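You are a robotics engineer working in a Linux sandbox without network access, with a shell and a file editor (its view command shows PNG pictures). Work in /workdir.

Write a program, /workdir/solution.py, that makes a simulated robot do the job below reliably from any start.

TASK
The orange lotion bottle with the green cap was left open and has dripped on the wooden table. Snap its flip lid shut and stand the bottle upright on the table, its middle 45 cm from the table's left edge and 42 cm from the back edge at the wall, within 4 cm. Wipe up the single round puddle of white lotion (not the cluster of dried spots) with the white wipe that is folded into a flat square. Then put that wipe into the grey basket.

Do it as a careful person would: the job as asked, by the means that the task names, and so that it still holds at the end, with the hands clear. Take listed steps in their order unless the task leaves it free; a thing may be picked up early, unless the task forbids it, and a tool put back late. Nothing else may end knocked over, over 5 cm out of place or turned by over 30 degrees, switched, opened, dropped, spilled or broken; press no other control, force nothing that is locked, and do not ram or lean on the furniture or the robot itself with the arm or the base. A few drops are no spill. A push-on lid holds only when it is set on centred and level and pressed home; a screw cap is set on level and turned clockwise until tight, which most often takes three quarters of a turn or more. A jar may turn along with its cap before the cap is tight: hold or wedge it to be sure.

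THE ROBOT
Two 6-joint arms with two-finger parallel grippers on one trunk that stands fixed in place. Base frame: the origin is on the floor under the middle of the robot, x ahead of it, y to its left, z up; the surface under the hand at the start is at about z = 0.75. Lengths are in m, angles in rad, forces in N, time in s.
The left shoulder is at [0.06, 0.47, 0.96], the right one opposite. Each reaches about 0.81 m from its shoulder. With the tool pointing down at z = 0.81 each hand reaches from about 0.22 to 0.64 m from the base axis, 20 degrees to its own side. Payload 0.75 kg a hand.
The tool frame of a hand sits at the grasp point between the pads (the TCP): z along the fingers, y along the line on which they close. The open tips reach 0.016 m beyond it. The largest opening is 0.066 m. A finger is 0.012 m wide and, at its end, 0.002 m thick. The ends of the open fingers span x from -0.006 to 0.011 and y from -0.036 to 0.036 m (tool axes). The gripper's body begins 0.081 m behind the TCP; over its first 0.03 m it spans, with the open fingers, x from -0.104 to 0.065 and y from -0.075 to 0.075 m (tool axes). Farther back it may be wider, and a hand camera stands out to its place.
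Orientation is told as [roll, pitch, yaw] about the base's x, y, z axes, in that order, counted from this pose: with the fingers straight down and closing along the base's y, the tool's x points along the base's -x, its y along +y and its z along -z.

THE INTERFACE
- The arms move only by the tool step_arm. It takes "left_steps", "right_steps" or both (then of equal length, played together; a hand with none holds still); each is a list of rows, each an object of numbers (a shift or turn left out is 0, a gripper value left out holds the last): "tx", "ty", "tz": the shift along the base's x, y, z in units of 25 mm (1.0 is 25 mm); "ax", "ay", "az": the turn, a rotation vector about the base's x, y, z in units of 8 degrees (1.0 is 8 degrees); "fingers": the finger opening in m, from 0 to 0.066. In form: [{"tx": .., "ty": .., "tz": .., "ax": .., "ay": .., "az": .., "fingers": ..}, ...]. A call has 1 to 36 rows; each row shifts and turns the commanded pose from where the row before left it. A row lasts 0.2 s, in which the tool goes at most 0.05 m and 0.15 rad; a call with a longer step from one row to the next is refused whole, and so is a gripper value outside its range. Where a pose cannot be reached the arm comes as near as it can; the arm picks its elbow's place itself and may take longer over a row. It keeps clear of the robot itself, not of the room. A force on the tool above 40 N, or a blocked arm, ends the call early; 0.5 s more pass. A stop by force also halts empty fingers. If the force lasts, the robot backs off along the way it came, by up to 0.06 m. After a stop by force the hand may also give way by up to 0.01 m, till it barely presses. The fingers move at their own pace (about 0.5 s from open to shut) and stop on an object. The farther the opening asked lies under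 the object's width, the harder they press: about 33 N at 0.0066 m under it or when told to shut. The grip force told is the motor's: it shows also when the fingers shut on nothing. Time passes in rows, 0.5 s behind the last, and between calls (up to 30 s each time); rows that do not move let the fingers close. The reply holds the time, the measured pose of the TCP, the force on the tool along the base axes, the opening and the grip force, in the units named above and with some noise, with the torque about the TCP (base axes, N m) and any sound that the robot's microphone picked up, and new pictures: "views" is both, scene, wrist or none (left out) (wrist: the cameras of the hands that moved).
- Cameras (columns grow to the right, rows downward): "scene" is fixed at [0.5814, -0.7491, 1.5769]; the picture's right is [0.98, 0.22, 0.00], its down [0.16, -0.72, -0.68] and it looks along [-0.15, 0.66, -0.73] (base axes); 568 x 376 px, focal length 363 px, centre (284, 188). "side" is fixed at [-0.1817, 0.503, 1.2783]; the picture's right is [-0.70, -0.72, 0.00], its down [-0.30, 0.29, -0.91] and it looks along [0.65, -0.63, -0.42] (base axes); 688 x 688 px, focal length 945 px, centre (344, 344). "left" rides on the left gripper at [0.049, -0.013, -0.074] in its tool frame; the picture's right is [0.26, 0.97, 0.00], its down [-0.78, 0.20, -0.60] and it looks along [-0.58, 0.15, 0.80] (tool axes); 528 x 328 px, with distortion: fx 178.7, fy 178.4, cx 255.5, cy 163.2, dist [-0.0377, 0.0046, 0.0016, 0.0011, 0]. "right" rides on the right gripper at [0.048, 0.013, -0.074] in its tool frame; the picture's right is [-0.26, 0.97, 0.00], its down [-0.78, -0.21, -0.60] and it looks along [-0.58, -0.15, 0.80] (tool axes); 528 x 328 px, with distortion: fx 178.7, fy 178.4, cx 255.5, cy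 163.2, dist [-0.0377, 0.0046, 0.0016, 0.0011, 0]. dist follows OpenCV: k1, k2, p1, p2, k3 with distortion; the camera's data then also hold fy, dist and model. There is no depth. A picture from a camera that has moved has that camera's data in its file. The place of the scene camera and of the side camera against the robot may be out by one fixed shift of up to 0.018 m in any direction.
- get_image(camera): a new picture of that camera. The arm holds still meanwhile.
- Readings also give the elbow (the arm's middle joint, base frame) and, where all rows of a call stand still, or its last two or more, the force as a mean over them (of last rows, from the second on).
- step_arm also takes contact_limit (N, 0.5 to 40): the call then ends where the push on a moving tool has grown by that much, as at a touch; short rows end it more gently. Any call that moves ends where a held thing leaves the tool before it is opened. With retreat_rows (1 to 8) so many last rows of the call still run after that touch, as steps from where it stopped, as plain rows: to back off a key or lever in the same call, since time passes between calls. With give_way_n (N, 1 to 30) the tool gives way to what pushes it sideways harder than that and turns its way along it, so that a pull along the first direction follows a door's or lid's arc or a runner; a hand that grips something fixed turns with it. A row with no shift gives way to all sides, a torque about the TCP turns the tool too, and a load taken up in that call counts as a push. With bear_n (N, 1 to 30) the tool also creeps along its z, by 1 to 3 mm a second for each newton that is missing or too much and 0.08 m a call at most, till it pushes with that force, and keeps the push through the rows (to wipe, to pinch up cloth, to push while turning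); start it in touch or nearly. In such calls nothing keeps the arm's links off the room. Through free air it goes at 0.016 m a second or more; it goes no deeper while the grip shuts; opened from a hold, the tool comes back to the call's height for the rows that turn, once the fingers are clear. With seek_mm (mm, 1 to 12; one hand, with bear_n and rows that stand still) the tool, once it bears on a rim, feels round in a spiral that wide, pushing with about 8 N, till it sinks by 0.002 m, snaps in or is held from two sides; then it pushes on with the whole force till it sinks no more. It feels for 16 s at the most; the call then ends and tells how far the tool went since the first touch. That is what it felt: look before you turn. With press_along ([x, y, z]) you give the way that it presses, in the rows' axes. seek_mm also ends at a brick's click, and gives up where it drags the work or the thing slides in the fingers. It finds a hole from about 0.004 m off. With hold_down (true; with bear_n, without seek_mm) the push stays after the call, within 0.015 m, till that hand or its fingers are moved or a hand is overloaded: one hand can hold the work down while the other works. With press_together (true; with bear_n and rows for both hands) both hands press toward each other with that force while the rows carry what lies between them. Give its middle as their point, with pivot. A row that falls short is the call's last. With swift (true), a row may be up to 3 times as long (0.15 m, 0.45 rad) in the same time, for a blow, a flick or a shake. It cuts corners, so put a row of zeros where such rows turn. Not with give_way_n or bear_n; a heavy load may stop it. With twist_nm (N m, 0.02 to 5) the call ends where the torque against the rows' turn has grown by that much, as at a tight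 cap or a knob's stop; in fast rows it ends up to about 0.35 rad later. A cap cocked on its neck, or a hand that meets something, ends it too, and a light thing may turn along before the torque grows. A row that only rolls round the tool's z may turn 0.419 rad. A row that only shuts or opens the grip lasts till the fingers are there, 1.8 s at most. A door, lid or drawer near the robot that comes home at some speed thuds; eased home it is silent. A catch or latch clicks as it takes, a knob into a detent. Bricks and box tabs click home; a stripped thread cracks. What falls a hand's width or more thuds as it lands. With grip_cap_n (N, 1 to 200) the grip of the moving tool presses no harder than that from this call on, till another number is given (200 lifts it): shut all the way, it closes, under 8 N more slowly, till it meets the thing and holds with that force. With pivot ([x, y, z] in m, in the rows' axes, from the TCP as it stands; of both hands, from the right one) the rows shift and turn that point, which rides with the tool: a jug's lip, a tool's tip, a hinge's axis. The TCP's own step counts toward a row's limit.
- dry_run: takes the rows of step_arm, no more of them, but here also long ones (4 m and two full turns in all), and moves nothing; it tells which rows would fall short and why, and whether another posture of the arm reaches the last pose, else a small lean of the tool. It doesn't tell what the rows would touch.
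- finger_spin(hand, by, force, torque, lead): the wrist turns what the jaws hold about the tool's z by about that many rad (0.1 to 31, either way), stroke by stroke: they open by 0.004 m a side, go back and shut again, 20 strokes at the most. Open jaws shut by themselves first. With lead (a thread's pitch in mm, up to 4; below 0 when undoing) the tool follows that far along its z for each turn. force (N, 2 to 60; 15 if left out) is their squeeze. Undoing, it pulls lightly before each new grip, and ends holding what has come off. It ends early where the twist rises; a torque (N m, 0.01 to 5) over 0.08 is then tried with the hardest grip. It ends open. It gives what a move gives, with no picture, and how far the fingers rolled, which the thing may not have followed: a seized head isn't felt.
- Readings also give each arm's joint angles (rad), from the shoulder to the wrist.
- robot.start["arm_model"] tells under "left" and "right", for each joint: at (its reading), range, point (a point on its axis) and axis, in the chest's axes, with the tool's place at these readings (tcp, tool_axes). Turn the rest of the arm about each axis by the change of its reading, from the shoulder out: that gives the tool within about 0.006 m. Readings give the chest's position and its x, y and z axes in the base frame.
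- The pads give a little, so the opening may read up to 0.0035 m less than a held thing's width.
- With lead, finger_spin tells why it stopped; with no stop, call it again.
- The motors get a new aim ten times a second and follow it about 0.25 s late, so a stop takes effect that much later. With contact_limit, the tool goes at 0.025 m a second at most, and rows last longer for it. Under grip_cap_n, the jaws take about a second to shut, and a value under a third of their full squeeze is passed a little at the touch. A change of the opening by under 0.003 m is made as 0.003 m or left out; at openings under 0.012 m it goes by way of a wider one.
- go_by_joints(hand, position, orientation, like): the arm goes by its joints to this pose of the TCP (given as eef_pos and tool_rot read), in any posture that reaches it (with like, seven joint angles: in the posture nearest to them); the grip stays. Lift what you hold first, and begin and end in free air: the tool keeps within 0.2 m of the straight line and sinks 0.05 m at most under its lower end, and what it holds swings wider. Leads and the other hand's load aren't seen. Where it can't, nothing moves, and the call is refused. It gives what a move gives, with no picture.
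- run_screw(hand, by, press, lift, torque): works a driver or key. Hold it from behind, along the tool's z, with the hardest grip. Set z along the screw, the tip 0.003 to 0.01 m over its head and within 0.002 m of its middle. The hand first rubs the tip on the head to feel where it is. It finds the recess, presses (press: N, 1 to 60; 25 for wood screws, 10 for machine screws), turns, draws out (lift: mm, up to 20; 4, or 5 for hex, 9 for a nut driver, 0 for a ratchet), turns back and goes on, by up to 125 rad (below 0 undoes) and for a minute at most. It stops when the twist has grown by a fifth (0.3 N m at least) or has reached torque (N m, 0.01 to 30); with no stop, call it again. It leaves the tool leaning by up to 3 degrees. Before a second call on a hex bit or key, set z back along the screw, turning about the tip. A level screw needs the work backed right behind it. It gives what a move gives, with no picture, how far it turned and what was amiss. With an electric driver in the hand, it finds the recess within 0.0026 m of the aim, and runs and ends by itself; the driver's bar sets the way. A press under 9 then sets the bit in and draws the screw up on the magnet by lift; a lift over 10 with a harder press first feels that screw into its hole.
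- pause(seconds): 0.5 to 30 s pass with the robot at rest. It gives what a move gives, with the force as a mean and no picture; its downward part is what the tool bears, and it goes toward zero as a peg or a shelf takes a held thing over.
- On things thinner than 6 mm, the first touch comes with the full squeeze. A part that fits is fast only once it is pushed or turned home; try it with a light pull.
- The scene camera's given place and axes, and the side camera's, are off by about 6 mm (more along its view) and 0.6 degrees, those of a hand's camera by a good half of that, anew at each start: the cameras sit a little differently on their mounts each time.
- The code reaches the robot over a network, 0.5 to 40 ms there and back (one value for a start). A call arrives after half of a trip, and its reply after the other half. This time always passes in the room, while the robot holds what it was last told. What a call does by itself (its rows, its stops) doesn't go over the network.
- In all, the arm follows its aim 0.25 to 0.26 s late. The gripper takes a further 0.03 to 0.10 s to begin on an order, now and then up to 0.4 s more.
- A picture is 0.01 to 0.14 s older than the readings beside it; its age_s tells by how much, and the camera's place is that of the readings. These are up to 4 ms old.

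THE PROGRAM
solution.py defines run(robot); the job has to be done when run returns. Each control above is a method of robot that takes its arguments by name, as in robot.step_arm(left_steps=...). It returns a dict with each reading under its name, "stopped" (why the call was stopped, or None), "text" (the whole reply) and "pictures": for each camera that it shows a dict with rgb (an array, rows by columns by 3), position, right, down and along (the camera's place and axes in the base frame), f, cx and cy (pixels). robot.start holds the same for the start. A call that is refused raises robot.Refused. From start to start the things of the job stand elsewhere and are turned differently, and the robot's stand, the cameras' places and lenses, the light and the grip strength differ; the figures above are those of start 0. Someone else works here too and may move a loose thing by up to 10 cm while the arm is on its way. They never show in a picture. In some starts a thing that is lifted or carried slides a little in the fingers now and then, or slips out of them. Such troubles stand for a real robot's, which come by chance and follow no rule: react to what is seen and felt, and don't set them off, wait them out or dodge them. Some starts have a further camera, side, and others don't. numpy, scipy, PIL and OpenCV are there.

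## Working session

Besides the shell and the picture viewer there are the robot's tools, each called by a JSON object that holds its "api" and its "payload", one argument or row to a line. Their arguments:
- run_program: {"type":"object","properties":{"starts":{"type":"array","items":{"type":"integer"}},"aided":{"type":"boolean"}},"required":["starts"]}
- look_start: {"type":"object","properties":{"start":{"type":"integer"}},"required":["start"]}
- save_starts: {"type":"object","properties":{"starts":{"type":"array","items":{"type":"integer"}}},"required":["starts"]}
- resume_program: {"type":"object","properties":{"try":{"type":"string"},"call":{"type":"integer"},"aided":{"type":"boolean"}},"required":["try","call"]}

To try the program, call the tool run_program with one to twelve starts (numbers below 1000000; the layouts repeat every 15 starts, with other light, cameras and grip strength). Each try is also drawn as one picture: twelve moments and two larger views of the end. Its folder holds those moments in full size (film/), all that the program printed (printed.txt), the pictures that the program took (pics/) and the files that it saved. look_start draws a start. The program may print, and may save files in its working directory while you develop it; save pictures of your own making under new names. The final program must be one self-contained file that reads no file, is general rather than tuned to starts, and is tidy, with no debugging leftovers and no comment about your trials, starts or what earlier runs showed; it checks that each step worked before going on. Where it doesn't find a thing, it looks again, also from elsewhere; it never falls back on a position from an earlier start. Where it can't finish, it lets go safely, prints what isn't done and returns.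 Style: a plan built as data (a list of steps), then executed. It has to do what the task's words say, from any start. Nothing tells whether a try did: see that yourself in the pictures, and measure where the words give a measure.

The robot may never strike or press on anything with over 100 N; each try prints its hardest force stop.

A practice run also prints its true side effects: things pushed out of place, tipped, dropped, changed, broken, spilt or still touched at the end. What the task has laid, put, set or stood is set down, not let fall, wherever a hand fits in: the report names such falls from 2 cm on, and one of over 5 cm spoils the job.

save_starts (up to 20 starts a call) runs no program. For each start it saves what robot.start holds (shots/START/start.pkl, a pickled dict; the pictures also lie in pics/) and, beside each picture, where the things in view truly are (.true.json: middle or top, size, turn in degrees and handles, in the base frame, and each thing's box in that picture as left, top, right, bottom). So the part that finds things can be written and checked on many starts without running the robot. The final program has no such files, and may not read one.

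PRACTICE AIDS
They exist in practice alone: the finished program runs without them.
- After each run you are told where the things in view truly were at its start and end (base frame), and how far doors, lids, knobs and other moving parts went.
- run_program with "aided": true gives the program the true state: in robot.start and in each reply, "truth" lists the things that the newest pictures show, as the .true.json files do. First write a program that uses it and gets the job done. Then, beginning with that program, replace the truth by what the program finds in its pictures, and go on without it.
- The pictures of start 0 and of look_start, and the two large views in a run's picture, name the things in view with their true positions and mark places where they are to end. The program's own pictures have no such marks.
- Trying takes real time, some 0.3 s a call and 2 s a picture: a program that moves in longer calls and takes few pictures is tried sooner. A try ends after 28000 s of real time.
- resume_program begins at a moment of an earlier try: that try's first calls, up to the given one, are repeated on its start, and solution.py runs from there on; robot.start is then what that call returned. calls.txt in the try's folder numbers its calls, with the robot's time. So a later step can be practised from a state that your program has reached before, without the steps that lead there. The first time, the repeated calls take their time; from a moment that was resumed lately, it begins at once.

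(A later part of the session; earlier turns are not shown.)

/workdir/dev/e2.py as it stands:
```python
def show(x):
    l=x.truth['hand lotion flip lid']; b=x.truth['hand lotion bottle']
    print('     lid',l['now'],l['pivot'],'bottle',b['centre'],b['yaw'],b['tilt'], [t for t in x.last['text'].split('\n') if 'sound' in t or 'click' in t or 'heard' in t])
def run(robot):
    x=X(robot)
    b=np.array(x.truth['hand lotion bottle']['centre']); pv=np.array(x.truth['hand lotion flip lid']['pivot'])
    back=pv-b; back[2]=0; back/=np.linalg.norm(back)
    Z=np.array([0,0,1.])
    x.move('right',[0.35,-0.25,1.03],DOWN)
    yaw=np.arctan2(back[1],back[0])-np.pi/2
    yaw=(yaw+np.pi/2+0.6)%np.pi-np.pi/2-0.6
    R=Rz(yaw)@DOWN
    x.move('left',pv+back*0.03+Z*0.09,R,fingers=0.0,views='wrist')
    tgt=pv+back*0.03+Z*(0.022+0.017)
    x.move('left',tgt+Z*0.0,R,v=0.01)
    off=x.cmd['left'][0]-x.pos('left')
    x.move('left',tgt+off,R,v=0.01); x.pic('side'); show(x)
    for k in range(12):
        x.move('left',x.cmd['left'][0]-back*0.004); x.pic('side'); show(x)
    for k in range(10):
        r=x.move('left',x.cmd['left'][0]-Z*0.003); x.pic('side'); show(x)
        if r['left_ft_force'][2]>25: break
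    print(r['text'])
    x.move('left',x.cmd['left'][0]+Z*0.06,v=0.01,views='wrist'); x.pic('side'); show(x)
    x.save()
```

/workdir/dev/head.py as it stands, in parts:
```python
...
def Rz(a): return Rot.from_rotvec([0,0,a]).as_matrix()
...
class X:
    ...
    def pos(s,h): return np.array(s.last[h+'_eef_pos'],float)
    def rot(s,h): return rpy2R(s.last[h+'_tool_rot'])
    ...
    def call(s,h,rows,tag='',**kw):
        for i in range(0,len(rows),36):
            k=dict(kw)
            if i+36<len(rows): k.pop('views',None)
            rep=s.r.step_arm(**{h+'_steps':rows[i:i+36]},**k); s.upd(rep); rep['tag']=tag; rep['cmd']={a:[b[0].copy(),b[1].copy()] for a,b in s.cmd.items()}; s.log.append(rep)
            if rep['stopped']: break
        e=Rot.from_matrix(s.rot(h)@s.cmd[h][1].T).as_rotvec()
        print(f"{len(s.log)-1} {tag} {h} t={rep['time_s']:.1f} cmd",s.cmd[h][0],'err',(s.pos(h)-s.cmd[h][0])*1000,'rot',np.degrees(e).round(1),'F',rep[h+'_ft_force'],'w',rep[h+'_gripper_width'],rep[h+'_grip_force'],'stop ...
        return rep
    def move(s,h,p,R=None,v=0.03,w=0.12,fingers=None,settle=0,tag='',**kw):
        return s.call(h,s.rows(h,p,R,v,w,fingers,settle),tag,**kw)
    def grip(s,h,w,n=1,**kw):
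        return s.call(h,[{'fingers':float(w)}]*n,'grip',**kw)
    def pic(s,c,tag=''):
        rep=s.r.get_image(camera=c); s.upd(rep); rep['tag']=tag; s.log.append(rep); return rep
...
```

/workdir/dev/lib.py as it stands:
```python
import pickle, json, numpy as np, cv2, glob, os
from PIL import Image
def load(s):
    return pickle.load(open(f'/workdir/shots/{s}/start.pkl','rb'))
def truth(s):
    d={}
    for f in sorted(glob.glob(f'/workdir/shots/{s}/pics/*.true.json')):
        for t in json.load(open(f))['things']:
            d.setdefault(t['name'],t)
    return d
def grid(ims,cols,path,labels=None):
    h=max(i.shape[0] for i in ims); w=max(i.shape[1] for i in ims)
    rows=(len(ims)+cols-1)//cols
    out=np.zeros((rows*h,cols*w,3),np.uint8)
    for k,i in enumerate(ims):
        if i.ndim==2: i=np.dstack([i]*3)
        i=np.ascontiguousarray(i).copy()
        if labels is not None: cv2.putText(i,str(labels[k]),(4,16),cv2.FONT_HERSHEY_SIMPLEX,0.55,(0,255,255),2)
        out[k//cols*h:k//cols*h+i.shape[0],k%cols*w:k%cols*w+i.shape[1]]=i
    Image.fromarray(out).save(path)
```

View /workdir/runs/003_start2/film.png

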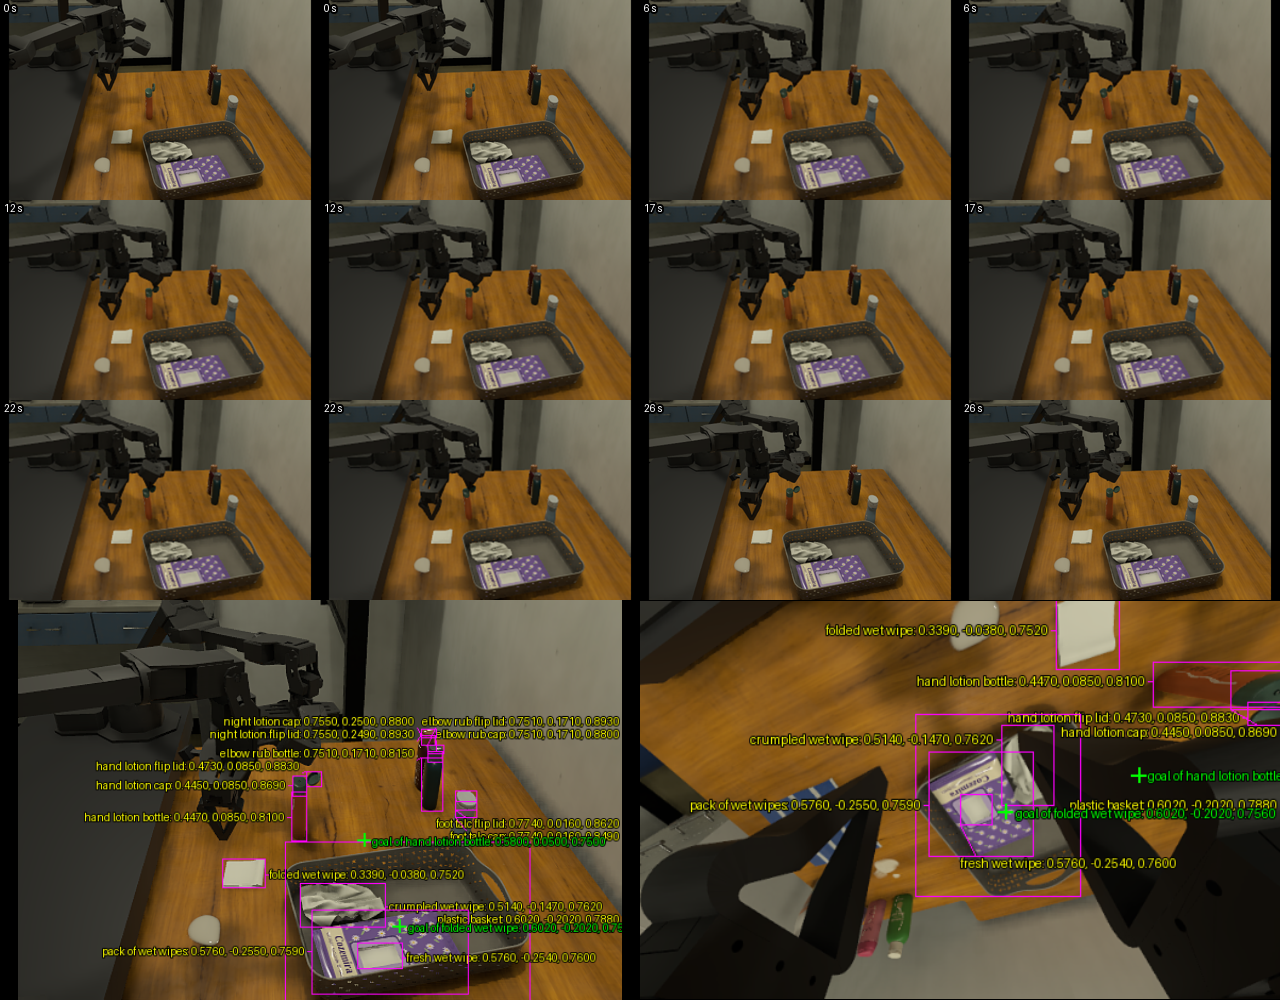

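```bash
cd /workdir; cat > dev/kin.py <<'EOF'
class Kin:
    def __init__(s,start,h):
        m=start['arm_model'][h]; k=[i for i,r in enumerate(m['range']) if r[1]>r[0]]
        s.k=k; C=np.array(start['chest axes'],float).T; c=np.array(start['chest position'],float)
        s.at=np.array(m['at'])[k]; s.range=np.array(m['range'])[k]
        s.pt=np.array(m['point'])[k]@C.T+c; s.ax=np.array(m['axis'])[k]@C.T; s.ax/=np.linalg.norm(s.ax,axis=1)[:,None]
        s.tcp=C@np.array(m['tcp'])+c; s.R=Rot.from_matrix(C@np.array(m['tool_axes']).T).as_matrix()
    def fk(s,q):
        R=np.eye(3); t=np.zeros(3); P=[];A=[]
        for p,a,d in zip(s.pt,s.ax,q-s.at):
            P.append(R@p+t); A.append(R@a)
            Q=cv2.Rodrigues(a*d)[0]; t=t+R@(p-Q@p); R=R@Q
        return R@s.tcp+t,R@s.R,np.array(P),np.array(A)
    def jac(s,q):
        p,R,P,A=s.fk(q); return np.vstack([np.cross(A,p-P).T,A.T])
    def ik(s,p,R,q):
        q=np.array(q,float)
        for it in range(60):
            p0,R0,P,A=s.fk(q)
            e=np.r_[p-p0,0.2*cv2.Rodrigues(R@R0.T)[0].ravel()]
            if np.linalg.norm(e)<1e-4: return q
            J=np.vstack([np.cross(A,p0-P).T,0.2*A.T])
            dq=J.T@np.linalg.solve(J@J.T+1e-4*np.eye(6),e)
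            q=np.clip(q+dq*min(1,0.4/np.abs(dq).max()),s.range[:,0],s.range[:,1])
        return None
EOF
cd dev; cat > t1.py <<'EOF'
from lib import *
exec(open('head.py').read()); exec(open('kin.py').read())
L=pickle.load(open('../runs/002_start0/log.pkl','rb'))
K=Kin(L[0],'left')
for r in L[2:48]:
    q=np.array(r['left_joint angles'])[K.k]
    p,R,_,_=K.fk(q)
    qc=K.ik(*r['cmd']['left'],q)
    print((p-r['left_eef_pos']).round(4),q.round(2),np.degrees(q-qc).round(2), (K.jac(q).T@np.r_[r['left_ft_force'],r['left_moment']]).round(2))
print(K.pt, K.tcp)
def proj(c,P):
    d=np.asarray(P,float)-c['position']; return np.stack([c['cx']+c['f']*(d@c['right'])/(d@c['along']),c['cy']+c['f']*(d@c['down'])/(d@c['along'])],-1)
ims=[]
for s,c in [(3,'scene'),(9,'scene'),(8,'scene'),(12,'scene'),(5,'side'),(15,'scene')]:
    cam=load(s)['pictures'][c]
    xs=np.arange(-0.05,1.15,0.0025); ys=np.arange(0.75,-0.95,-0.0025)
    X,Y=np.meshgrid(xs,ys); uv=proj(cam,np.dstack([X,Y,X*0+0.75])).astype(np.float32)
    im=cv2.remap(cam['rgb'],uv[...,0],uv[...,1],cv2.INTER_LINEAR)
    for v in np.arange(0,1.11,0.1): cv2.line(im,(int((v+0.05)/0.0025),0),(int((v+0.05)/0.0025),700),(0,255,255) if abs(v-1)<.01 else (70,70,70),1)
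    ty=truth(s)['wooden table']['top'][1]
    cv2.line(im,(0,int((0.75-ty-0.63)/0.0025)),(500,int((0.75-ty-0.63)/0.0025)),(0,255,255),1)
    ims.append(im)
grid(ims,3,'../view/a.png')
EOF
python3 t1.py
```

```text
[-0.0002  0.0001  0.0003] [0.88 0.13 1.65 0.   1.35 0.88] [-0.41 -0.47 -0.66 -0.03  0.73 -0.36] [-0.43 -2.3  -2.64 -0.14 -0.27 -0.07]
[-0.     -0.0003  0.0003] [ 0.88  0.13  1.66 -0.    1.34  0.89] [-0.3  -0.48 -0.37 -0.14  0.33 -0.13] [-0.58 -1.45 -1.49 -0.22  0.09  0.01]
[ 0.0003  0.0004 -0.0001] [ 0.8   0.24  1.52 -0.    1.38  0.8 ] [ 0.13 -0.65  0.47 -0.14  0.01  0.41] [0.16 1.86 6.11 0.1  3.17 0.04]
[ 0.0002 -0.0002  0.0002] [ 0.71  0.16  1.66 -0.    1.35  0.71] [-0.03  1.31 -0.8  -0.14  0.57  0.08] [ 0.54 -0.33 -5.46  0.19 -3.31 -0.02]
[-0.0004 -0.0001  0.0001] [ 0.91 -0.07  1.94 -0.    1.29  0.92] [-0.01  0.64 -0.12 -0.14  0.34  0.16] [-0.38 -0.48 -4.97 -0.17 -2.58 -0.01]
[-0.0003 -0.      0.0007] [ 0.89  0.12  1.69 -0.    1.33  0.89] [ 0.11 -1.11  1.5  -0.14 -0.67  0.28] [0.48 1.7  5.46 0.32 2.56 0.05]
[0.     0.0001 0.0002] [ 0.89  0.16  1.75 -0.    1.22  0.89] [ 0.11 -0.89  0.01 -0.15  0.13  0.28] [ 0.15 -2.39 -2.7   0.2  -0.29  0.08]
[0.0006 0.0004 0.0007] [ 0.89  0.16  1.75 -0.    1.22  0.89] [ 0.1  -1.    0.16 -0.15  0.09  0.39] [ 0.43 -1.85 -1.32  0.34  0.26  0.09]
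[ 0.0001 -0.0002  0.0002] [ 0.89  0.17  1.75 -0.    1.22  0.89] [ 0.22 -0.77  0.32 -0.14  0.05  0.39] [ 0.02 -0.54  0.79  0.1   1.08  0.05]
[0.0005 0.0004 0.0003] [ 0.89  0.17  1.75 -0.    1.22  0.89] [ 0.22 -0.82  0.48 -0.14  0.    0.5 ] [0.7  0.75 3.8  0.47 2.09 0.06]
[-0.0001  0.      0.0007] [ 0.89  0.17  1.75 -0.    1.22  0.89] [ 0.27 -0.94  0.63 -0.14 -0.04  0.5 ] [0.3  0.56 3.93 0.26 2.33 0.07]
[-0.0004 -0.0002  0.0001] [ 0.88  0.17  1.75 -0.    1.22  0.89] [ 0.27 -0.93  0.79 -0.14 -0.08  0.44] [0.   0.21 3.35 0.1  2.21 0.06]
[-0.0003  0.0002 -0.0003] [ 0.88  0.18  1.75 -0.    1.22  0.88] [ 0.27 -0.82  0.89 -0.14 -0.13  0.44] [0.2  1.5  5.08 0.17 2.51 0.03]
[-0.0004 -0.0002  0.0006] [ 0.88  0.18  1.75 -0.    1.22  0.88] [ 0.2  -0.87  0.82 -0.14 -0.18  0.32] [0.72 1.57 5.59 0.43 2.84 0.05]
[-0.      0.0004  0.0005] [ 0.88  0.18  1.75 -0.    1.22  0.88] [ 0.2  -0.98  0.98 -0.14 -0.22  0.43] [0.39 1.45 5.1  0.25 2.62 0.01]
[-0.0002  0.      0.    ] [ 0.88  0.18  1.74 -0.    1.22  0.88] [ 0.18 -0.74  0.68 -0.14 -0.17  0.46] [0.52 0.62 3.8  0.33 2.2  0.03]
[-0.0001  0.     -0.0001] [ 0.87  0.18  1.74 -0.    1.22  0.88] [ 0.16 -0.6   0.49 -0.14 -0.12  0.44] [ 0.08 -0.42  0.94  0.09  0.84  0.04]
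[-0.     -0.0001  0.0001] [ 0.87  0.18  1.74 -0.    1.22  0.87] [ 0.08 -0.47  0.3  -0.14 -0.07  0.31] [ 0.22 -0.58 -0.82  0.19 -0.22  0.07]
[-0.0005 -0.0001 -0.0001] [ 0.87  0.18  1.75 -0.    1.22  0.87] [ 0.17 -0.33  0.35 -0.14 -0.01  0.34] [ 0.26 -1.33 -3.33  0.2  -1.37  0.04]
[ 0.0003  0.0007 -0.0002] [ 0.87  0.18  1.75 -0.    1.22  0.87] [ 0.03 -0.2   0.27 -0.2   0.04  0.32] [ 0.48 -1.35 -3.56  0.28 -1.52  0.04]
[0.0003 0.0005 0.    ] [ 0.87  0.18  1.75 -0.    1.22  0.87] [ 0.13 -0.07  0.09 -0.2   0.09  0.41] [ 0.35 -1.52 -3.81  0.2  -1.64  0.04]
[ 0.     -0.0001  0.0001] [ 0.87  0.18  1.75 -0.    1.22  0.87] [ 0.17  0.06 -0.04 -0.2   0.14  0.39] [ 0.06 -1.44 -4.14  0.12 -1.88  0.07]
[-0.0001  0.0002 -0.0001] [ 0.86  0.18  1.76 -0.    1.22  0.87] [ 0.15  0.2   0.   -0.2   0.2   0.32] [ 0.39 -1.36 -4.21  0.26 -1.86  0.04]
[-0.      0.     -0.0003] [ 0.86  0.18  1.76 -0.    1.21  0.87] [ 0.15  0.27  0.23 -0.2  -0.09  0.32] [ 0.23 -0.86 -4.    0.13 -2.18  0.02]
[ 0.     -0.0001  0.0006] [ 0.86  0.18  1.76 -0.    1.21  0.87] [ 0.15  0.22  0.34 -0.2  -0.27  0.32] [ 0.25  0.16 -2.77  0.17 -2.25  0.02]
[-0.0002  0.0001  0.0005] [ 0.86  0.18  1.76 -0.    1.22  0.87] [ 0.15  0.29  0.45 -0.2  -0.33  0.32] [-0.26  0.29 -1.27 -0.06 -1.36  0.06]
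[0.0004 0.0003 0.0003] [ 0.86  0.18  1.76 -0.    1.22  0.87] [ 0.03  0.35  0.56 -0.2  -0.45  0.32] [-0.08  1.3  -0.08 -0.03 -1.05  0.02]
[0.0002 0.0005 0.0002] [ 0.86  0.18  1.76 -0.    1.22  0.87] [ 0.03  0.42  0.67 -0.2  -0.4   0.32] [ 0.19  1.44 -0.14  0.13 -1.16  0.04]
[0.0002 0.0005 0.0001] [ 0.86  0.18  1.76 -0.    1.22  0.87] [ 0.03  0.49  0.78 -0.2  -0.58  0.32] [ 0.39  1.26 -0.34  0.22 -1.23  0.02]
[0.0004 0.0003 0.0001] [ 0.86  0.18  1.76 -0.    1.22  0.87] [ 0.03  0.53  0.92 -0.2  -0.59  0.32] [-0.37  2.29  1.51 -0.15 -0.45  0.01]
[0.0005 0.0001 0.0004] [ 0.86  0.18  1.76 -0.    1.23  0.87] [ 0.03  0.59  0.92 -0.2  -0.66  0.32] [-0.3   2.77  2.81 -0.09  0.19  0.01]
[-0.0002 -0.0001 -0.0002] [ 0.57 -0.04  2.   -0.    1.2   0.57] [ 0.5   0.86 -0.79 -0.18  0.89  0.55] [ 0.23 -0.28 -4.6   0.05 -2.5  -0.02]
[ 0.0001  0.     -0.0001] [0.56 0.23 2.22 0.   0.68 0.56] [-0.01 -1.54  0.19 -0.03  0.65  0.19] [ 0.5  -2.08 -2.67  0.35 -0.55  0.12]
[-0.      0.0005 -0.0002] [0.56 0.24 2.22 0.   0.66 0.56] [-0.12 -1.38  0.24 -0.03  0.5   0.18] [ 0.16 -2.53 -2.86  0.21 -0.47  0.1 ]
[-0.0005  0.0006 -0.0001] [0.56 0.25 2.23 0.   0.65 0.56] [-0.12 -1.48  0.37 -0.03  0.46  0.18] [-0.08 -2.38 -2.83  0.13 -0.51  0.11]
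[0.0001 0.0003 0.0004] [0.56 0.26 2.23 0.   0.64 0.56] [-0.12 -1.46  0.29 -0.03  0.41  0.07] [-0.08 -2.2  -2.65  0.   -0.46  0.02]
[0.0005 0.0003 0.0001] [0.56 0.28 2.23 0.   0.62 0.56] [-0.12 -1.39  0.22 -0.03  0.36  0.07] [ 0.31 -2.42 -2.7   0.16 -0.46  0.01]
[-0.0002  0.0007  0.0001] [0.56 0.29 2.23 0.   0.61 0.56] [-0.12 -1.34  0.28 -0.03  0.42  0.07] [-0.06 -2.25 -1.9   0.07 -0.06  0.06]
[-0.0005 -0.      0.0001] [0.56 0.3  2.23 0.   0.6  0.56] [-0.01 -1.28  0.23 -0.03  0.36  0.07] [-0.07 -2.34 -2.68  0.04 -0.47  0.04]
[-0.0002  0.0001  0.0004] [0.56 0.31 2.23 0.   0.58 0.56] [-0.01 -1.41  0.25 -0.03  0.41  0.08] [ 0.1  -2.43 -2.88  0.17 -0.59  0.08]
[ 0.0003 -0.0001  0.0003] [0.56 0.33 2.23 0.   0.57 0.56] [-0.01 -1.43  0.22 -0.03  0.51  0.08] [ 0.   -1.98 -1.97  0.1  -0.22  0.07]
[-0.0003 -0.0001  0.    ] [0.56 0.34 2.24 0.   0.56 0.56] [-0.01 -1.4   0.43 -0.04  0.26  0.08] [ 0.27 -2.58 -2.96  0.16 -0.6   0.04]
[-0.0009  0.0005 -0.0002] [0.56 0.35 2.24 0.   0.55 0.56] [-0.01 -1.54  0.54 -0.04  0.42  0.08] [-0.02 -2.58 -2.6   0.09 -0.43  0.07]
[-0.0006  0.0003 -0.    ] [ 0.56  0.35  2.24 -0.    0.54  0.56] [-0.01 -2.27  0.57 -0.15  1.    0.08] [-0.16 -5.51 -2.95  0.04  0.33  0.03]
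[-0.0003  0.0001  0.0001] [ 0.56  0.35  2.24 -0.    0.54  0.56] [-0.01 -2.99  0.59 -0.15  1.59  0.08] [-0.3  -8.66 -2.58  0.03  1.56  0.03]
[-0.0002  0.0002  0.0006] [ 0.56  0.35  2.24 -0.    0.55  0.56] [-0.29 -3.84  0.67 -0.21  2.7  -0.09] [-0.38  0.5   1.72 -0.27  0.91 -0.12]
[[0.06   0.4701 0.9122]
 [0.06   0.4701 0.9602]
 [0.1196 0.4208 1.2561]
 [0.2735 0.2937 1.2433]
 [0.3504 0.2302 1.2369]
 [0.3494 0.231  1.1322]] [0.3486 0.2317 1.0372]
```

View /workdir/view/a.png

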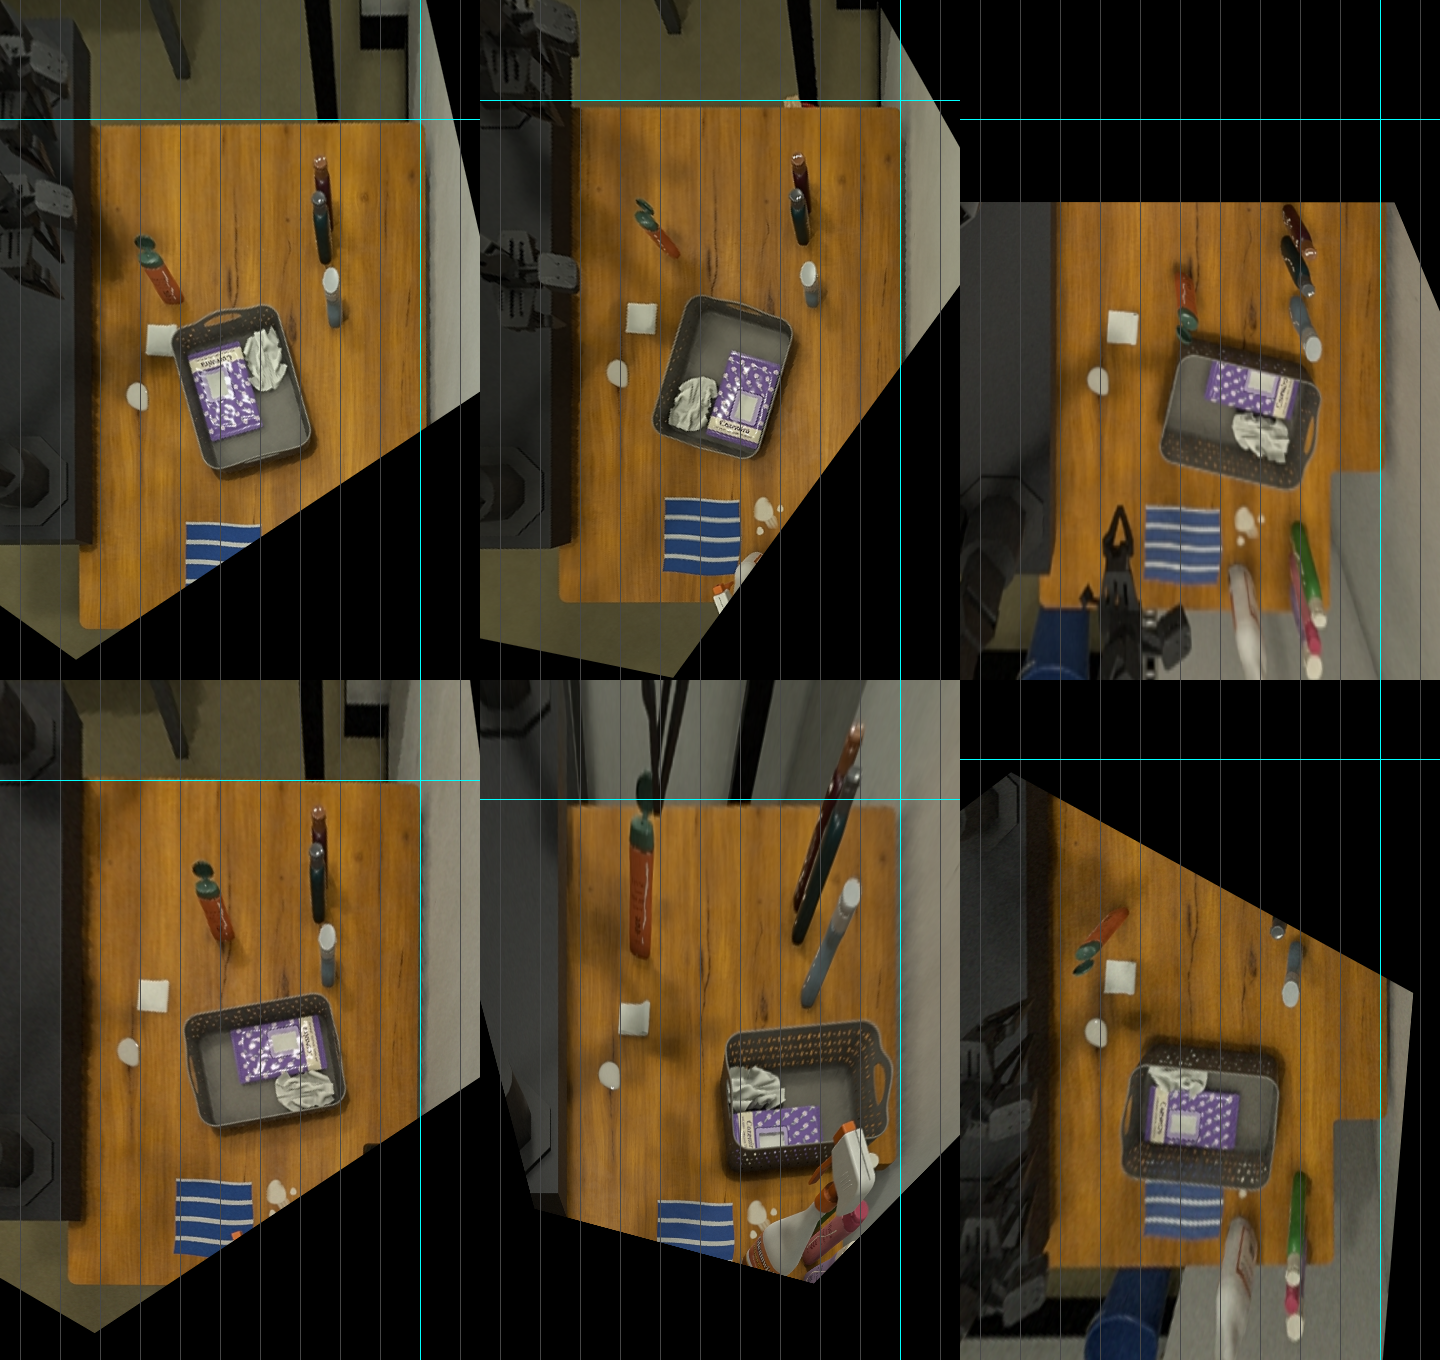

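```bash
cd /workdir/dev; cat > t2.py <<'EOF'
from lib import *
from scipy.optimize import least_squares
exec(open('head.py').read())
def proj(c,P,x):
    Rc=np.array([c['right'],c['down'],c['along']]).T
    Rc=Rot.from_rotvec(x[:3]).as_matrix()@Rc
    d=(np.asarray(P,float)-c['position']-x[3:])@Rc
    u=d[:,0]/d[:,2]; v=d[:,1]/d[:,2]
    if 'dist' in c:
        k1,k2,p1,p2,k3=c['dist']; r=u*u+v*v; g=1+k1*r+k2*r*r
        u,v=u*g+2*p1*u*v+p2*(r+2*u*u), v*g+p1*(r+2*v*v)+2*p2*u*v
    return np.c_[c['cx']+c['f']*u,c['cy']+c.get('fy',c['f'])*v]
def pts(t):
    if 'size' in t and len(t['size'])==3 and t['tilt']<2:
        s=np.array(t['size'])/2
        return np.array([[a,b,c] for a in(-1,1) for b in(-1,1) for c in(-1,1)])*s@Rz(np.radians(t['yaw'])).T+t['centre'],0
    if t['name'] in('folded wet wipe','dish cloth'): return np.array(t['corners']),1
    return None,0
def fit(c,things):
    H,W=c['rgb'].shape[:2]
    it=[]
    for t in things:
        if 'box' not in t: continue
        b=t['box']
        if b[0]<=0 or b[1]<=0 or b[2]>=W-1 or b[3]>=H-1: continue
        if t['name'] in('folded wet wipe','dish cloth'): it.append((np.array(t['corners']),np.array(b),1))
        elif 'cap' in t['name'] or 'lid' in t['name']: it.append((np.array([t['centre']]),np.array(b),0))
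    def res(x):
        r=[x[3:]/0.01]
        for P,b,full in it:
            uv=proj(c,P,x); e=np.r_[uv.min(0),uv.max(0)]-b
            r.append(e if full else (e[:2]+e[2:])/2)
        return np.concatenate(r)
    if len(it)<3: return None
    o=least_squares(res,np.zeros(6),x_scale=0.01)
    return np.degrees(o.x[:3]).round(1),(o.x[3:]*1000).round(0),len(it),np.sqrt(np.mean(o.fun**2)).round(1)
if __name__=='__main__':
    L=pickle.load(open('../runs/002_start0/log.pkl','rb'))
    for i,r in enumerate(L):
        for n,c in r['pictures'].items():
            if len(r['pictures'])==1: print(i,n,c['position'],fit(c,r['truth']))
    for s in range(20):
        st=load(s)
        print(s,[ (n,fit(st['pictures'][n],json.load(open(f'../shots/{s}/pics/000_{n}.true.json'))['things'])) for n in ('left','right','scene')])
EOF
python3 t2.py | sed 's/array//g; s/np.float64//g'
```

```text
1 right [ 0.3029 -0.2335  1.1034] None
2 left [0.2607 0.1527 1.0603] None
3 left [0.2602 0.1523 1.0585] None
4 left [0.3057 0.1518 1.0563] None
5 left [0.3113 0.1986 1.0494] None
6 left [0.2093 0.2003 1.0512] None
7 left [0.2549 0.1545 1.0532] None
8 left [0.2574 0.1514 1.0194] None
33 left [0.282  0.2826 1.0236] None
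49 side [-0.1817  0.503   1.2783] None
50 left [0.2812 0.2873 0.8406] None
51 left [0.2829 0.301  0.841 ] None
0 [('left', (([ 1.6, -3.2, -2.5]), ([ 5., -4., -1.]), 6, (0.4))), ('right', (([ 3.7,  1.1, -0.8]), ([  7., -14.,   3.]), 4, (0.6))), ('scene', (([0.9, 0.3, 0.4]), ([ 1.,  3., -3.]), 7, (0.5)))]
1 [('left', (([-1.6,  1.4,  2.3]), ([ 1., -6., -8.]), 3, (0.4))), ('right', (([ 1.2, -3.6, -0.4]), ([  1., -16., -15.]), 3, (1.5))), ('scene', (([ 1.3, -0.1,  0.6]), ([-1.,  1., -1.]), 3, (0.2)))]
2 [('left', (([-0.2,  0.7,  4.2]), ([-0., -5.,  2.]), 5, (0.7))), ('right', None), ('scene', (([ 0.2, -0.4,  0.2]), ([ -5., -10.,   5.]), 5, (0.6)))]
3 [('left', (([-1.3,  2.4, -2.2]), ([ 10., -10.,   0.]), 3, (0.6))), ('right', (([-2.4, -3. , -0. ]), ([-1.,  2., -2.]), 3, (0.5))), ('scene', (([ 0.2,  0.7, -0.2]), ([ 1., -2.,  2.]), 3, (0.3)))]
4 [('left', (([-4.6,  0.6,  2.8]), ([-6., -9.,  3.]), 6, (1.1))), ('right', None), ('scene', (([ 0.9, -0.2,  0.1]), ([ 2., -0.,  1.]), 7, (0.4)))]
5 [('left', (([ 2.6,  1.2, -0.4]), ([11.,  1., -4.]), 6, (0.5))), ('right', None), ('scene', (([-1.6,  1.2, -0.2]), ([15., 36.,  5.]), 4, (2.5)))]
6 [('left', (([ 3.1,  2.5, -0.5]), ([12., -8.,  0.]), 3, (0.7))), ('right', (([ 3.9,  2.5, -8.7]), ([-1., -6.,  4.]), 3, (0.6))), ('scene', (([3.6, 4.6, 2.8]), ([17.,  1., -2.]), 3, (2.3)))]
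7 [('left', (([-0.3,  0.6,  1.2]), ([-0.,  0., -1.]), 4, (0.3))), ('right', None), ('scene', (([ 0.8, -0. ,  0.3]), ([-0.,  2.,  0.]), 7, (0.5)))]
8 [('left', None), ('right', (([ 1.5, -0.7,  0.1]), ([-10., -13.,  10.]), 3, (1.4))), ('scene', (([-0.7,  0.4, -0.4]), ([-1., -3., -0.]), 3, (0.4)))]
9 [('left', (([ 6. ,  2.1, -2. ]), ([23., -3., -5.]), 6, (1.0))), ('right', (([ 2.9,  1.1, -1. ]), ([  4., -11.,   1.]), 4, (0.5))), ('scene', (([0.6, 0.5, 0.6]), ([ 4., -4.,  7.]), 7, (0.5)))]
10 [('left', (([ 3.2, -2.7, -1.9]), ([-4., -2., -9.]), 5, (1.2))), ('right', None), ('scene', (([ 0.8, -1.2,  0.1]), ([ 2., -7.,  3.]), 5, (0.6)))]
11 [('left', (([ 0.3, -0.7,  2.1]), ([ 3., -7., -2.]), 3, (0.4))), ('right', None), ('scene', (([ 0.2, -0.6,  0.5]), ([-0.,  1., -0.]), 3, (0.2)))]
12 [('left', None), ('right', None), ('scene', (([ 0.4, -0.7,  0.6]), ([ 1., -1.,  2.]), 3, (0.2)))]
13 [('left', (([0.2, 2.6, 0.2]), ([ 5., -1.,  4.]), 3, (0.4))), ('right', None), ('scene', (([1.4, 1.3, 0.8]), ([-3., -1.,  4.]), 3, (0.8)))]
14 [('left', (([-0.7,  1.2,  0.6]), ([-2.,  1.,  0.]), 6, (0.6))), ('right', (([ 2.3,  1.9, -1.3]), ([-1., -4.,  8.]), 3, (0.6))), ('scene', (([-0.3, -1. ,  0.4]), ([ -3., -11.,   7.]), 7, (0.6)))]
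15 [('left', (([ 1.3, -1.9, -2.6]), ([ 2., -0., -7.]), 3, (0.8))), ('right', None), ('scene', (([0.7, 0.9, 0.6]), ([-1., -5.,  2.]), 3, (0.6)))]
16 [('left', (([-2.1,  1.4,  2.6]), ([  3., -11., -10.]), 3, (0.5))), ('right', (([ 0. , -3.3, -1.2]), ([ -4.,  -0., -12.]), 3, (0.7))), ('scene', (([ 0.9, -0.3,  0.4]), ([-2.,  9.,  4.]), 3, (0.5)))]
17 [('left', (([0.5, 0.1, 4.3]), ([ 2., -3.,  0.]), 3, (0.3))), ('right', None), ('scene', (([3.4, 2.7, 3.3]), ([  3., -19.,   7.]), 3, (1.2)))]
18 [('left', (([ 0.1, -0.2, -3.6]), ([-3., -1.,  2.]), 7, (1.0))), ('right', (([-2.3, -1.8,  2. ]), ([ 4.,  1., -1.]), 3, (0.3))), ('scene', (([0.9, 1. , 0.9]), ([3., 5., 7.]), 3, (1.0)))]
19 [('left', (([-6.9,  5.4, -4. ]), ([20., 46., 31.]), 8, (2.1))), ('right', (([-0.9,  1.1,  2.5]), ([-3., -2.,  3.]), 3, (0.6))), ('scene', (([-0. , -0.2, -0.3]), ([-7., -2.,  8.]), 9, (0.8)))]
```

```bash
cd /workdir; python3 - <<'EOF'
s=open('dev/head.py').read()
s=s.replace("            if rep['stopped']: break\n","""            if rep['stopped'] or 'out of reach' in rep['text']:
                s.cmd[h]=[s.pos(h),s.rot(h)]; print('   !!',[t for t in rep['text'].split('\\n') if 'reach' in t or 'stopped' in t]); break
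""")
s=s.replace("'stop',rep['stopped'],{k:v for k,v in rep.items() if 'sound' in k or 'hear' in k})","'pos',s.pos(h),[t for t in rep['text'].split('\\n') if not t.startswith(('left_','right_','chest','time','stop','left joints','right joints'))])")
s=s.replace("    def grip(s","""    def goto(s,h,p,R=None,n=2,tol=0.0015,**kw):
        p=np.array(p,float); views=kw.pop('views',None)
        r=s.move(h,p,R,**kw); kw.pop('fingers',None)
        for k in range(n):
            e=p-s.pos(h)
            if np.linalg.norm(e)<tol: break
            r=s.move(h,s.cmd[h][0]+e,**kw)
        if views: s.pic(h)
        return r
    def grip(s""")
open('dev/head.py','w').write(s)
s=open('dev/e2.py').read()
s=s.replace("""    x.move('left',tgt+Z*0.0,R,v=0.01)
    off=x.cmd['left'][0]-x.pos('left')
    x.move('left',tgt+off,R,v=0.01); x.pic('side'); show(x)
    for k in range(12):
        x.move('left',x.cmd['left'][0]-back*0.004); x.pic('side'); show(x)
""","""    x.goto('left',tgt,R,v=0.01); x.pic('side'); show(x)
    for k in range(13):
        tgt=tgt-back*0.004
        x.move('left',x.cmd['left'][0]+tgt-x.pos('left')); x.pic('side'); show(x)
""")
open('dev/e2.py','w').write(s)
EOF
cat dev/head.py dev/e2.py > solution.py
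```

```text
(no output)
```

{"api": "run_program", "payload": {
  "starts": [0],
  "aided": true
}}

```text
start 0: the program ran to its end; ended at 24 s after 53 calls; force stops 0; side effects: lotion orange tipped; picture: runs/004_start0/film.png
truly, at the start (base frame, m): hand lotion flip lid middle [0.344, 0.146, 0.891], turned to 100.0 degrees (shut 0.0, open 150.0); hand lotion bottle middle [0.337, 0.165, 0.809], turned -161.0 degrees; wooden table top [0.498, -0.08, 0.75], turned -90.0 degrees; folded wet wipe middle [0.339, 0.012, 0.752], its own corners [[0.306, 0.05, 0.75], [0.305, 0.05, 0.75], [0.306, 0.049, 0.751], [0.307, 0.05, 0.751]], 27% lying open; plastic basket middle [0.557, -0.286, 0.788], turned -96.0 degrees; hand lotion cap middle [0.337, 0.165, 0.868], turned -161.0 degrees; crumpled wet wipe middle [0.486, -0.21, 0.762], its own corners [[0.425, -0.165, 0.779], [0.448, -0.244, 0.753], [0.516, -0.268, 0.771], [0.516, -0.17, 0.753]], 53% lying open; fresh wet wipe middle [0.519, -0.33, 0.76], its own corners [[0.446, -0.303, 0.76], [0.442, -0.34, 0.76], [0.591, -0.356, 0.76], [0.595, -0.319, 0.76]], 66% lying open; pack of wet wipes middle [0.519, -0.331, 0.759]; elbow rub flip lid middle [0.751, 0.221, 0.893], turned to -0.0 degrees (shut 0.0, open 150.0); elbow rub cap middle [0.751, 0.221, 0.88], turned -94.0 degrees; night lotion flip lid middle [0.755, 0.299, 0.893], turned to -0.0 degrees (shut 0.0, open 150.0); night lotion cap middle [0.755, 0.3, 0.88], turned -86.0 degrees
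truly, at the end (base frame, m): hand lotion flip lid middle [0.294, 0.314, 0.784], turned to 98.0 degrees (shut 0.0, open 150.0); hand lotion bottle middle [0.316, 0.235, 0.765], turned -164.0 degrees; wooden table top [0.498, -0.08, 0.75], turned -90.0 degrees; folded wet wipe middle [0.339, 0.012, 0.752], its own corners [[0.306, 0.05, 0.75], [0.305, 0.05, 0.75], [0.306, 0.049, 0.751], [0.307, 0.05, 0.751]], 27% lying open; plastic basket middle [0.557, -0.286, 0.788], turned -96.0 degrees; hand lotion cap middle [0.299, 0.292, 0.764], turned -164.0 degrees; crumpled wet wipe middle [0.486, -0.21, 0.762], its own corners [[0.425, -0.165, 0.779], [0.448, -0.244, 0.753], [0.516, -0.268, 0.771], [0.516, -0.17, 0.753]], 53% lying open; fresh wet wipe middle [0.519, -0.33, 0.76], its own corners [[0.446, -0.303, 0.76], [0.442, -0.34, 0.76], [0.591, -0.356, 0.76], [0.595, -0.319, 0.76]], 66% lying open; pack of wet wipes middle [0.519, -0.331, 0.759]; elbow rub flip lid middle [0.751, 0.221, 0.893], turned to -0.0 degrees (shut 0.0, open 150.0); elbow rub cap middle [0.751, 0.221, 0.88], turned -94.0 degrees; dish cloth middle [0.493, -0.542, 0.751], its own corners [[0.398, -0.443, 0.751], [0.393, -0.631, 0.751], [0.581, -0.638, 0.751], [0.587, -0.45, 0.751]], 100% lying open; elbow rub bottle middle [0.751, 0.221, 0.815], turned -94.0 degrees; night lotion flip lid middle [0.755, 0.299, 0.893], turned to -0.0 degrees (shut 0.0, open 150.0); night lotion cap middle [0.755, 0.3, 0.88], turned -86.0 degrees; spray bottle trigger middle [0.627, -0.596, 0.975], turned to -0.0 degrees (shut 0.0, open 20.0)
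truly, parts that move: hand lotion flip lid turns from 0 (shut) to 150 (open) degrees: 100 at the start, 98 to 100 on the way, 98 at the end; elbow rub flip lid turns from 0 (shut) to 150 (open) degrees: -0 at the start, -0 to -0 on the way, -0 at the end; night lotion flip lid turns from 0 (shut) to 150 (open) degrees: -0 at the start, -0 to -0 on the way, -0 at the end; foot talc flip lid turns from 0 (shut) to 150 (open) degrees: -0 at the start, -0 to -0 on the way, -0 at the end; spray bottle trigger turns from 0 (shut) to 20 (open) degrees: -0 at the start, -0 to -0 on the way, -0 at the end
] w 0.0 22.9 pos [0.3342 0.1736 0.909 ] []
     lid 98.0 [0.298, 0.3, 0.779] bottle [0.316, 0.235, 0.765] -164.0 91 []
40  left t=19.0 cmd [0.3357 0.1721 0.9088] err [-1.0249  1.1898 -0.6   ] rot [ 0.6 -0.1 -0.1] F [7.4, -8.0, 3.4] w 0.0 22.8 pos [0.3347 0.1733 0.9082] []
     lid 98.0 [0.298, 0.3, 0.779] bottle [0.316, 0.235, 0.765] -164.0 91 []
42  left t=19.8 cmd [0.3357 0.1721 0.9058] err [-0.4249  0.5898  1.1   ] rot [ 0.3 -0.3 -0.1] F [5.7, -6.8, 3.8] w 0.0 23.1 pos [0.3353 0.1727 0.9069] []
     lid 98.0 [0.298, 0.3, 0.779] bottle [0.316, 0.235, 0.765] -164.0 91 []
44  left t=20.5 cmd [0.3357 0.1721 0.9028] err [-0.4249  0.1898  3.3   ] rot [ 0.2 -0.5 -0.1] F [4.9, -4.3, 5.7] w 0.0 23.6 pos [0.3353 0.1723 0.9061] []
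     lid 98.0 [0.298, 0.3, 0.779] bottle [0.316, 0.235, 0.765] -164.0 91 []
46  left t=21.2 cmd [0.3357 0.1721 0.8998] err [-0.5249  0.6898  4.4   ] rot [ 0.1 -0.6 -0.1] F [3.3, -3.7, 5.7] w 0.0 22.8 pos [0.3352 0.1728 0.9042] []
     lid 98.0 [0.298, 0.3, 0.779] bottle [0.316, 0.235, 0.765] -164.0 91 []
48  left t=22.0 cmd [0.3357 0.1721 0.8968] err [-0.5249  0.5898  6.    ] rot [ 0.  -0.7 -0.1] F [2.8, -3.0, 5.9] w 0.0 22.9 pos [0.3352 0.1727 0.9028] []
     lid 98.0 [0.298, 0.3, 0.779] bottle [0.316, 0.235, 0.765] -164.0 91 []
50  left t=22.7 cmd [0.3357 0.1721 0.8938] err [-0.2249  0.0898  6.3   ] rot [-0.1 -0.8 -0.1] F [2.8, -2.8, 5.9] w 0.0 23.2 pos [0.3355 0.1722 0.9001] []
     lid 98.0 [0.298, 0.3, 0.779] bottle [0.316, 0.235, 0.765] -164.0 91 []
time_s: 22.7
left_eef_pos: [0.3355, 0.1722, 0.9001]
left_tool_rot: [-0.007, -0.012, 0.342]
left_ft_force: [2.8, -2.8, 5.9]
left_moment: [0.36, 0.33, 0.0]
left_gripper_width: 0.0
left_grip_force: 23.2
left_joint angles: [0.829, 0.264, 0.0, 1.772, -0.009, 1.096, 1.173]
left_elbow: [0.1521, 0.3701, 1.234]
right_eef_pos: [0.35, -0.251, 1.0299]
right_tool_rot: [-0.002, 0.01, -0.006]
right_ft_force: [5.4, 3.7, 0.0]
right_moment: [-0.11, 0.07, -0.04]
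right_gripper_width: 0.066
right_grip_force: 0.1
right_joint angles: [0.644, 0.024, 0.0, 1.644, 0.005, 1.484, 0.648]
right_elbow: [0.1129, -0.4302, 1.2589]
left joints allow a turn about the tool's z of: [4.189, -1.745]
chest position: [0.0, 0.0001, 0.9602]
chest axes: [[1.0, 0.0, 0.0], [0.0, 1.0, 0.0], [0.0, 0.0, 1.0]]
52  left t=24.5 cmd [0.3357 0.1721 0.9538] err [ -2.5249   3.4898 -12.8   ] rot [1.7 0.9 0.1] F [-0.1, 1.4, -9.6] w 0.0 23.4 pos [0.3332 0.1756 0.941 ] []
     lid 98.0 [0.298, 0.3, 0.779] bottle [0.316, 0.235, 0.765] -164.0 91 []
```

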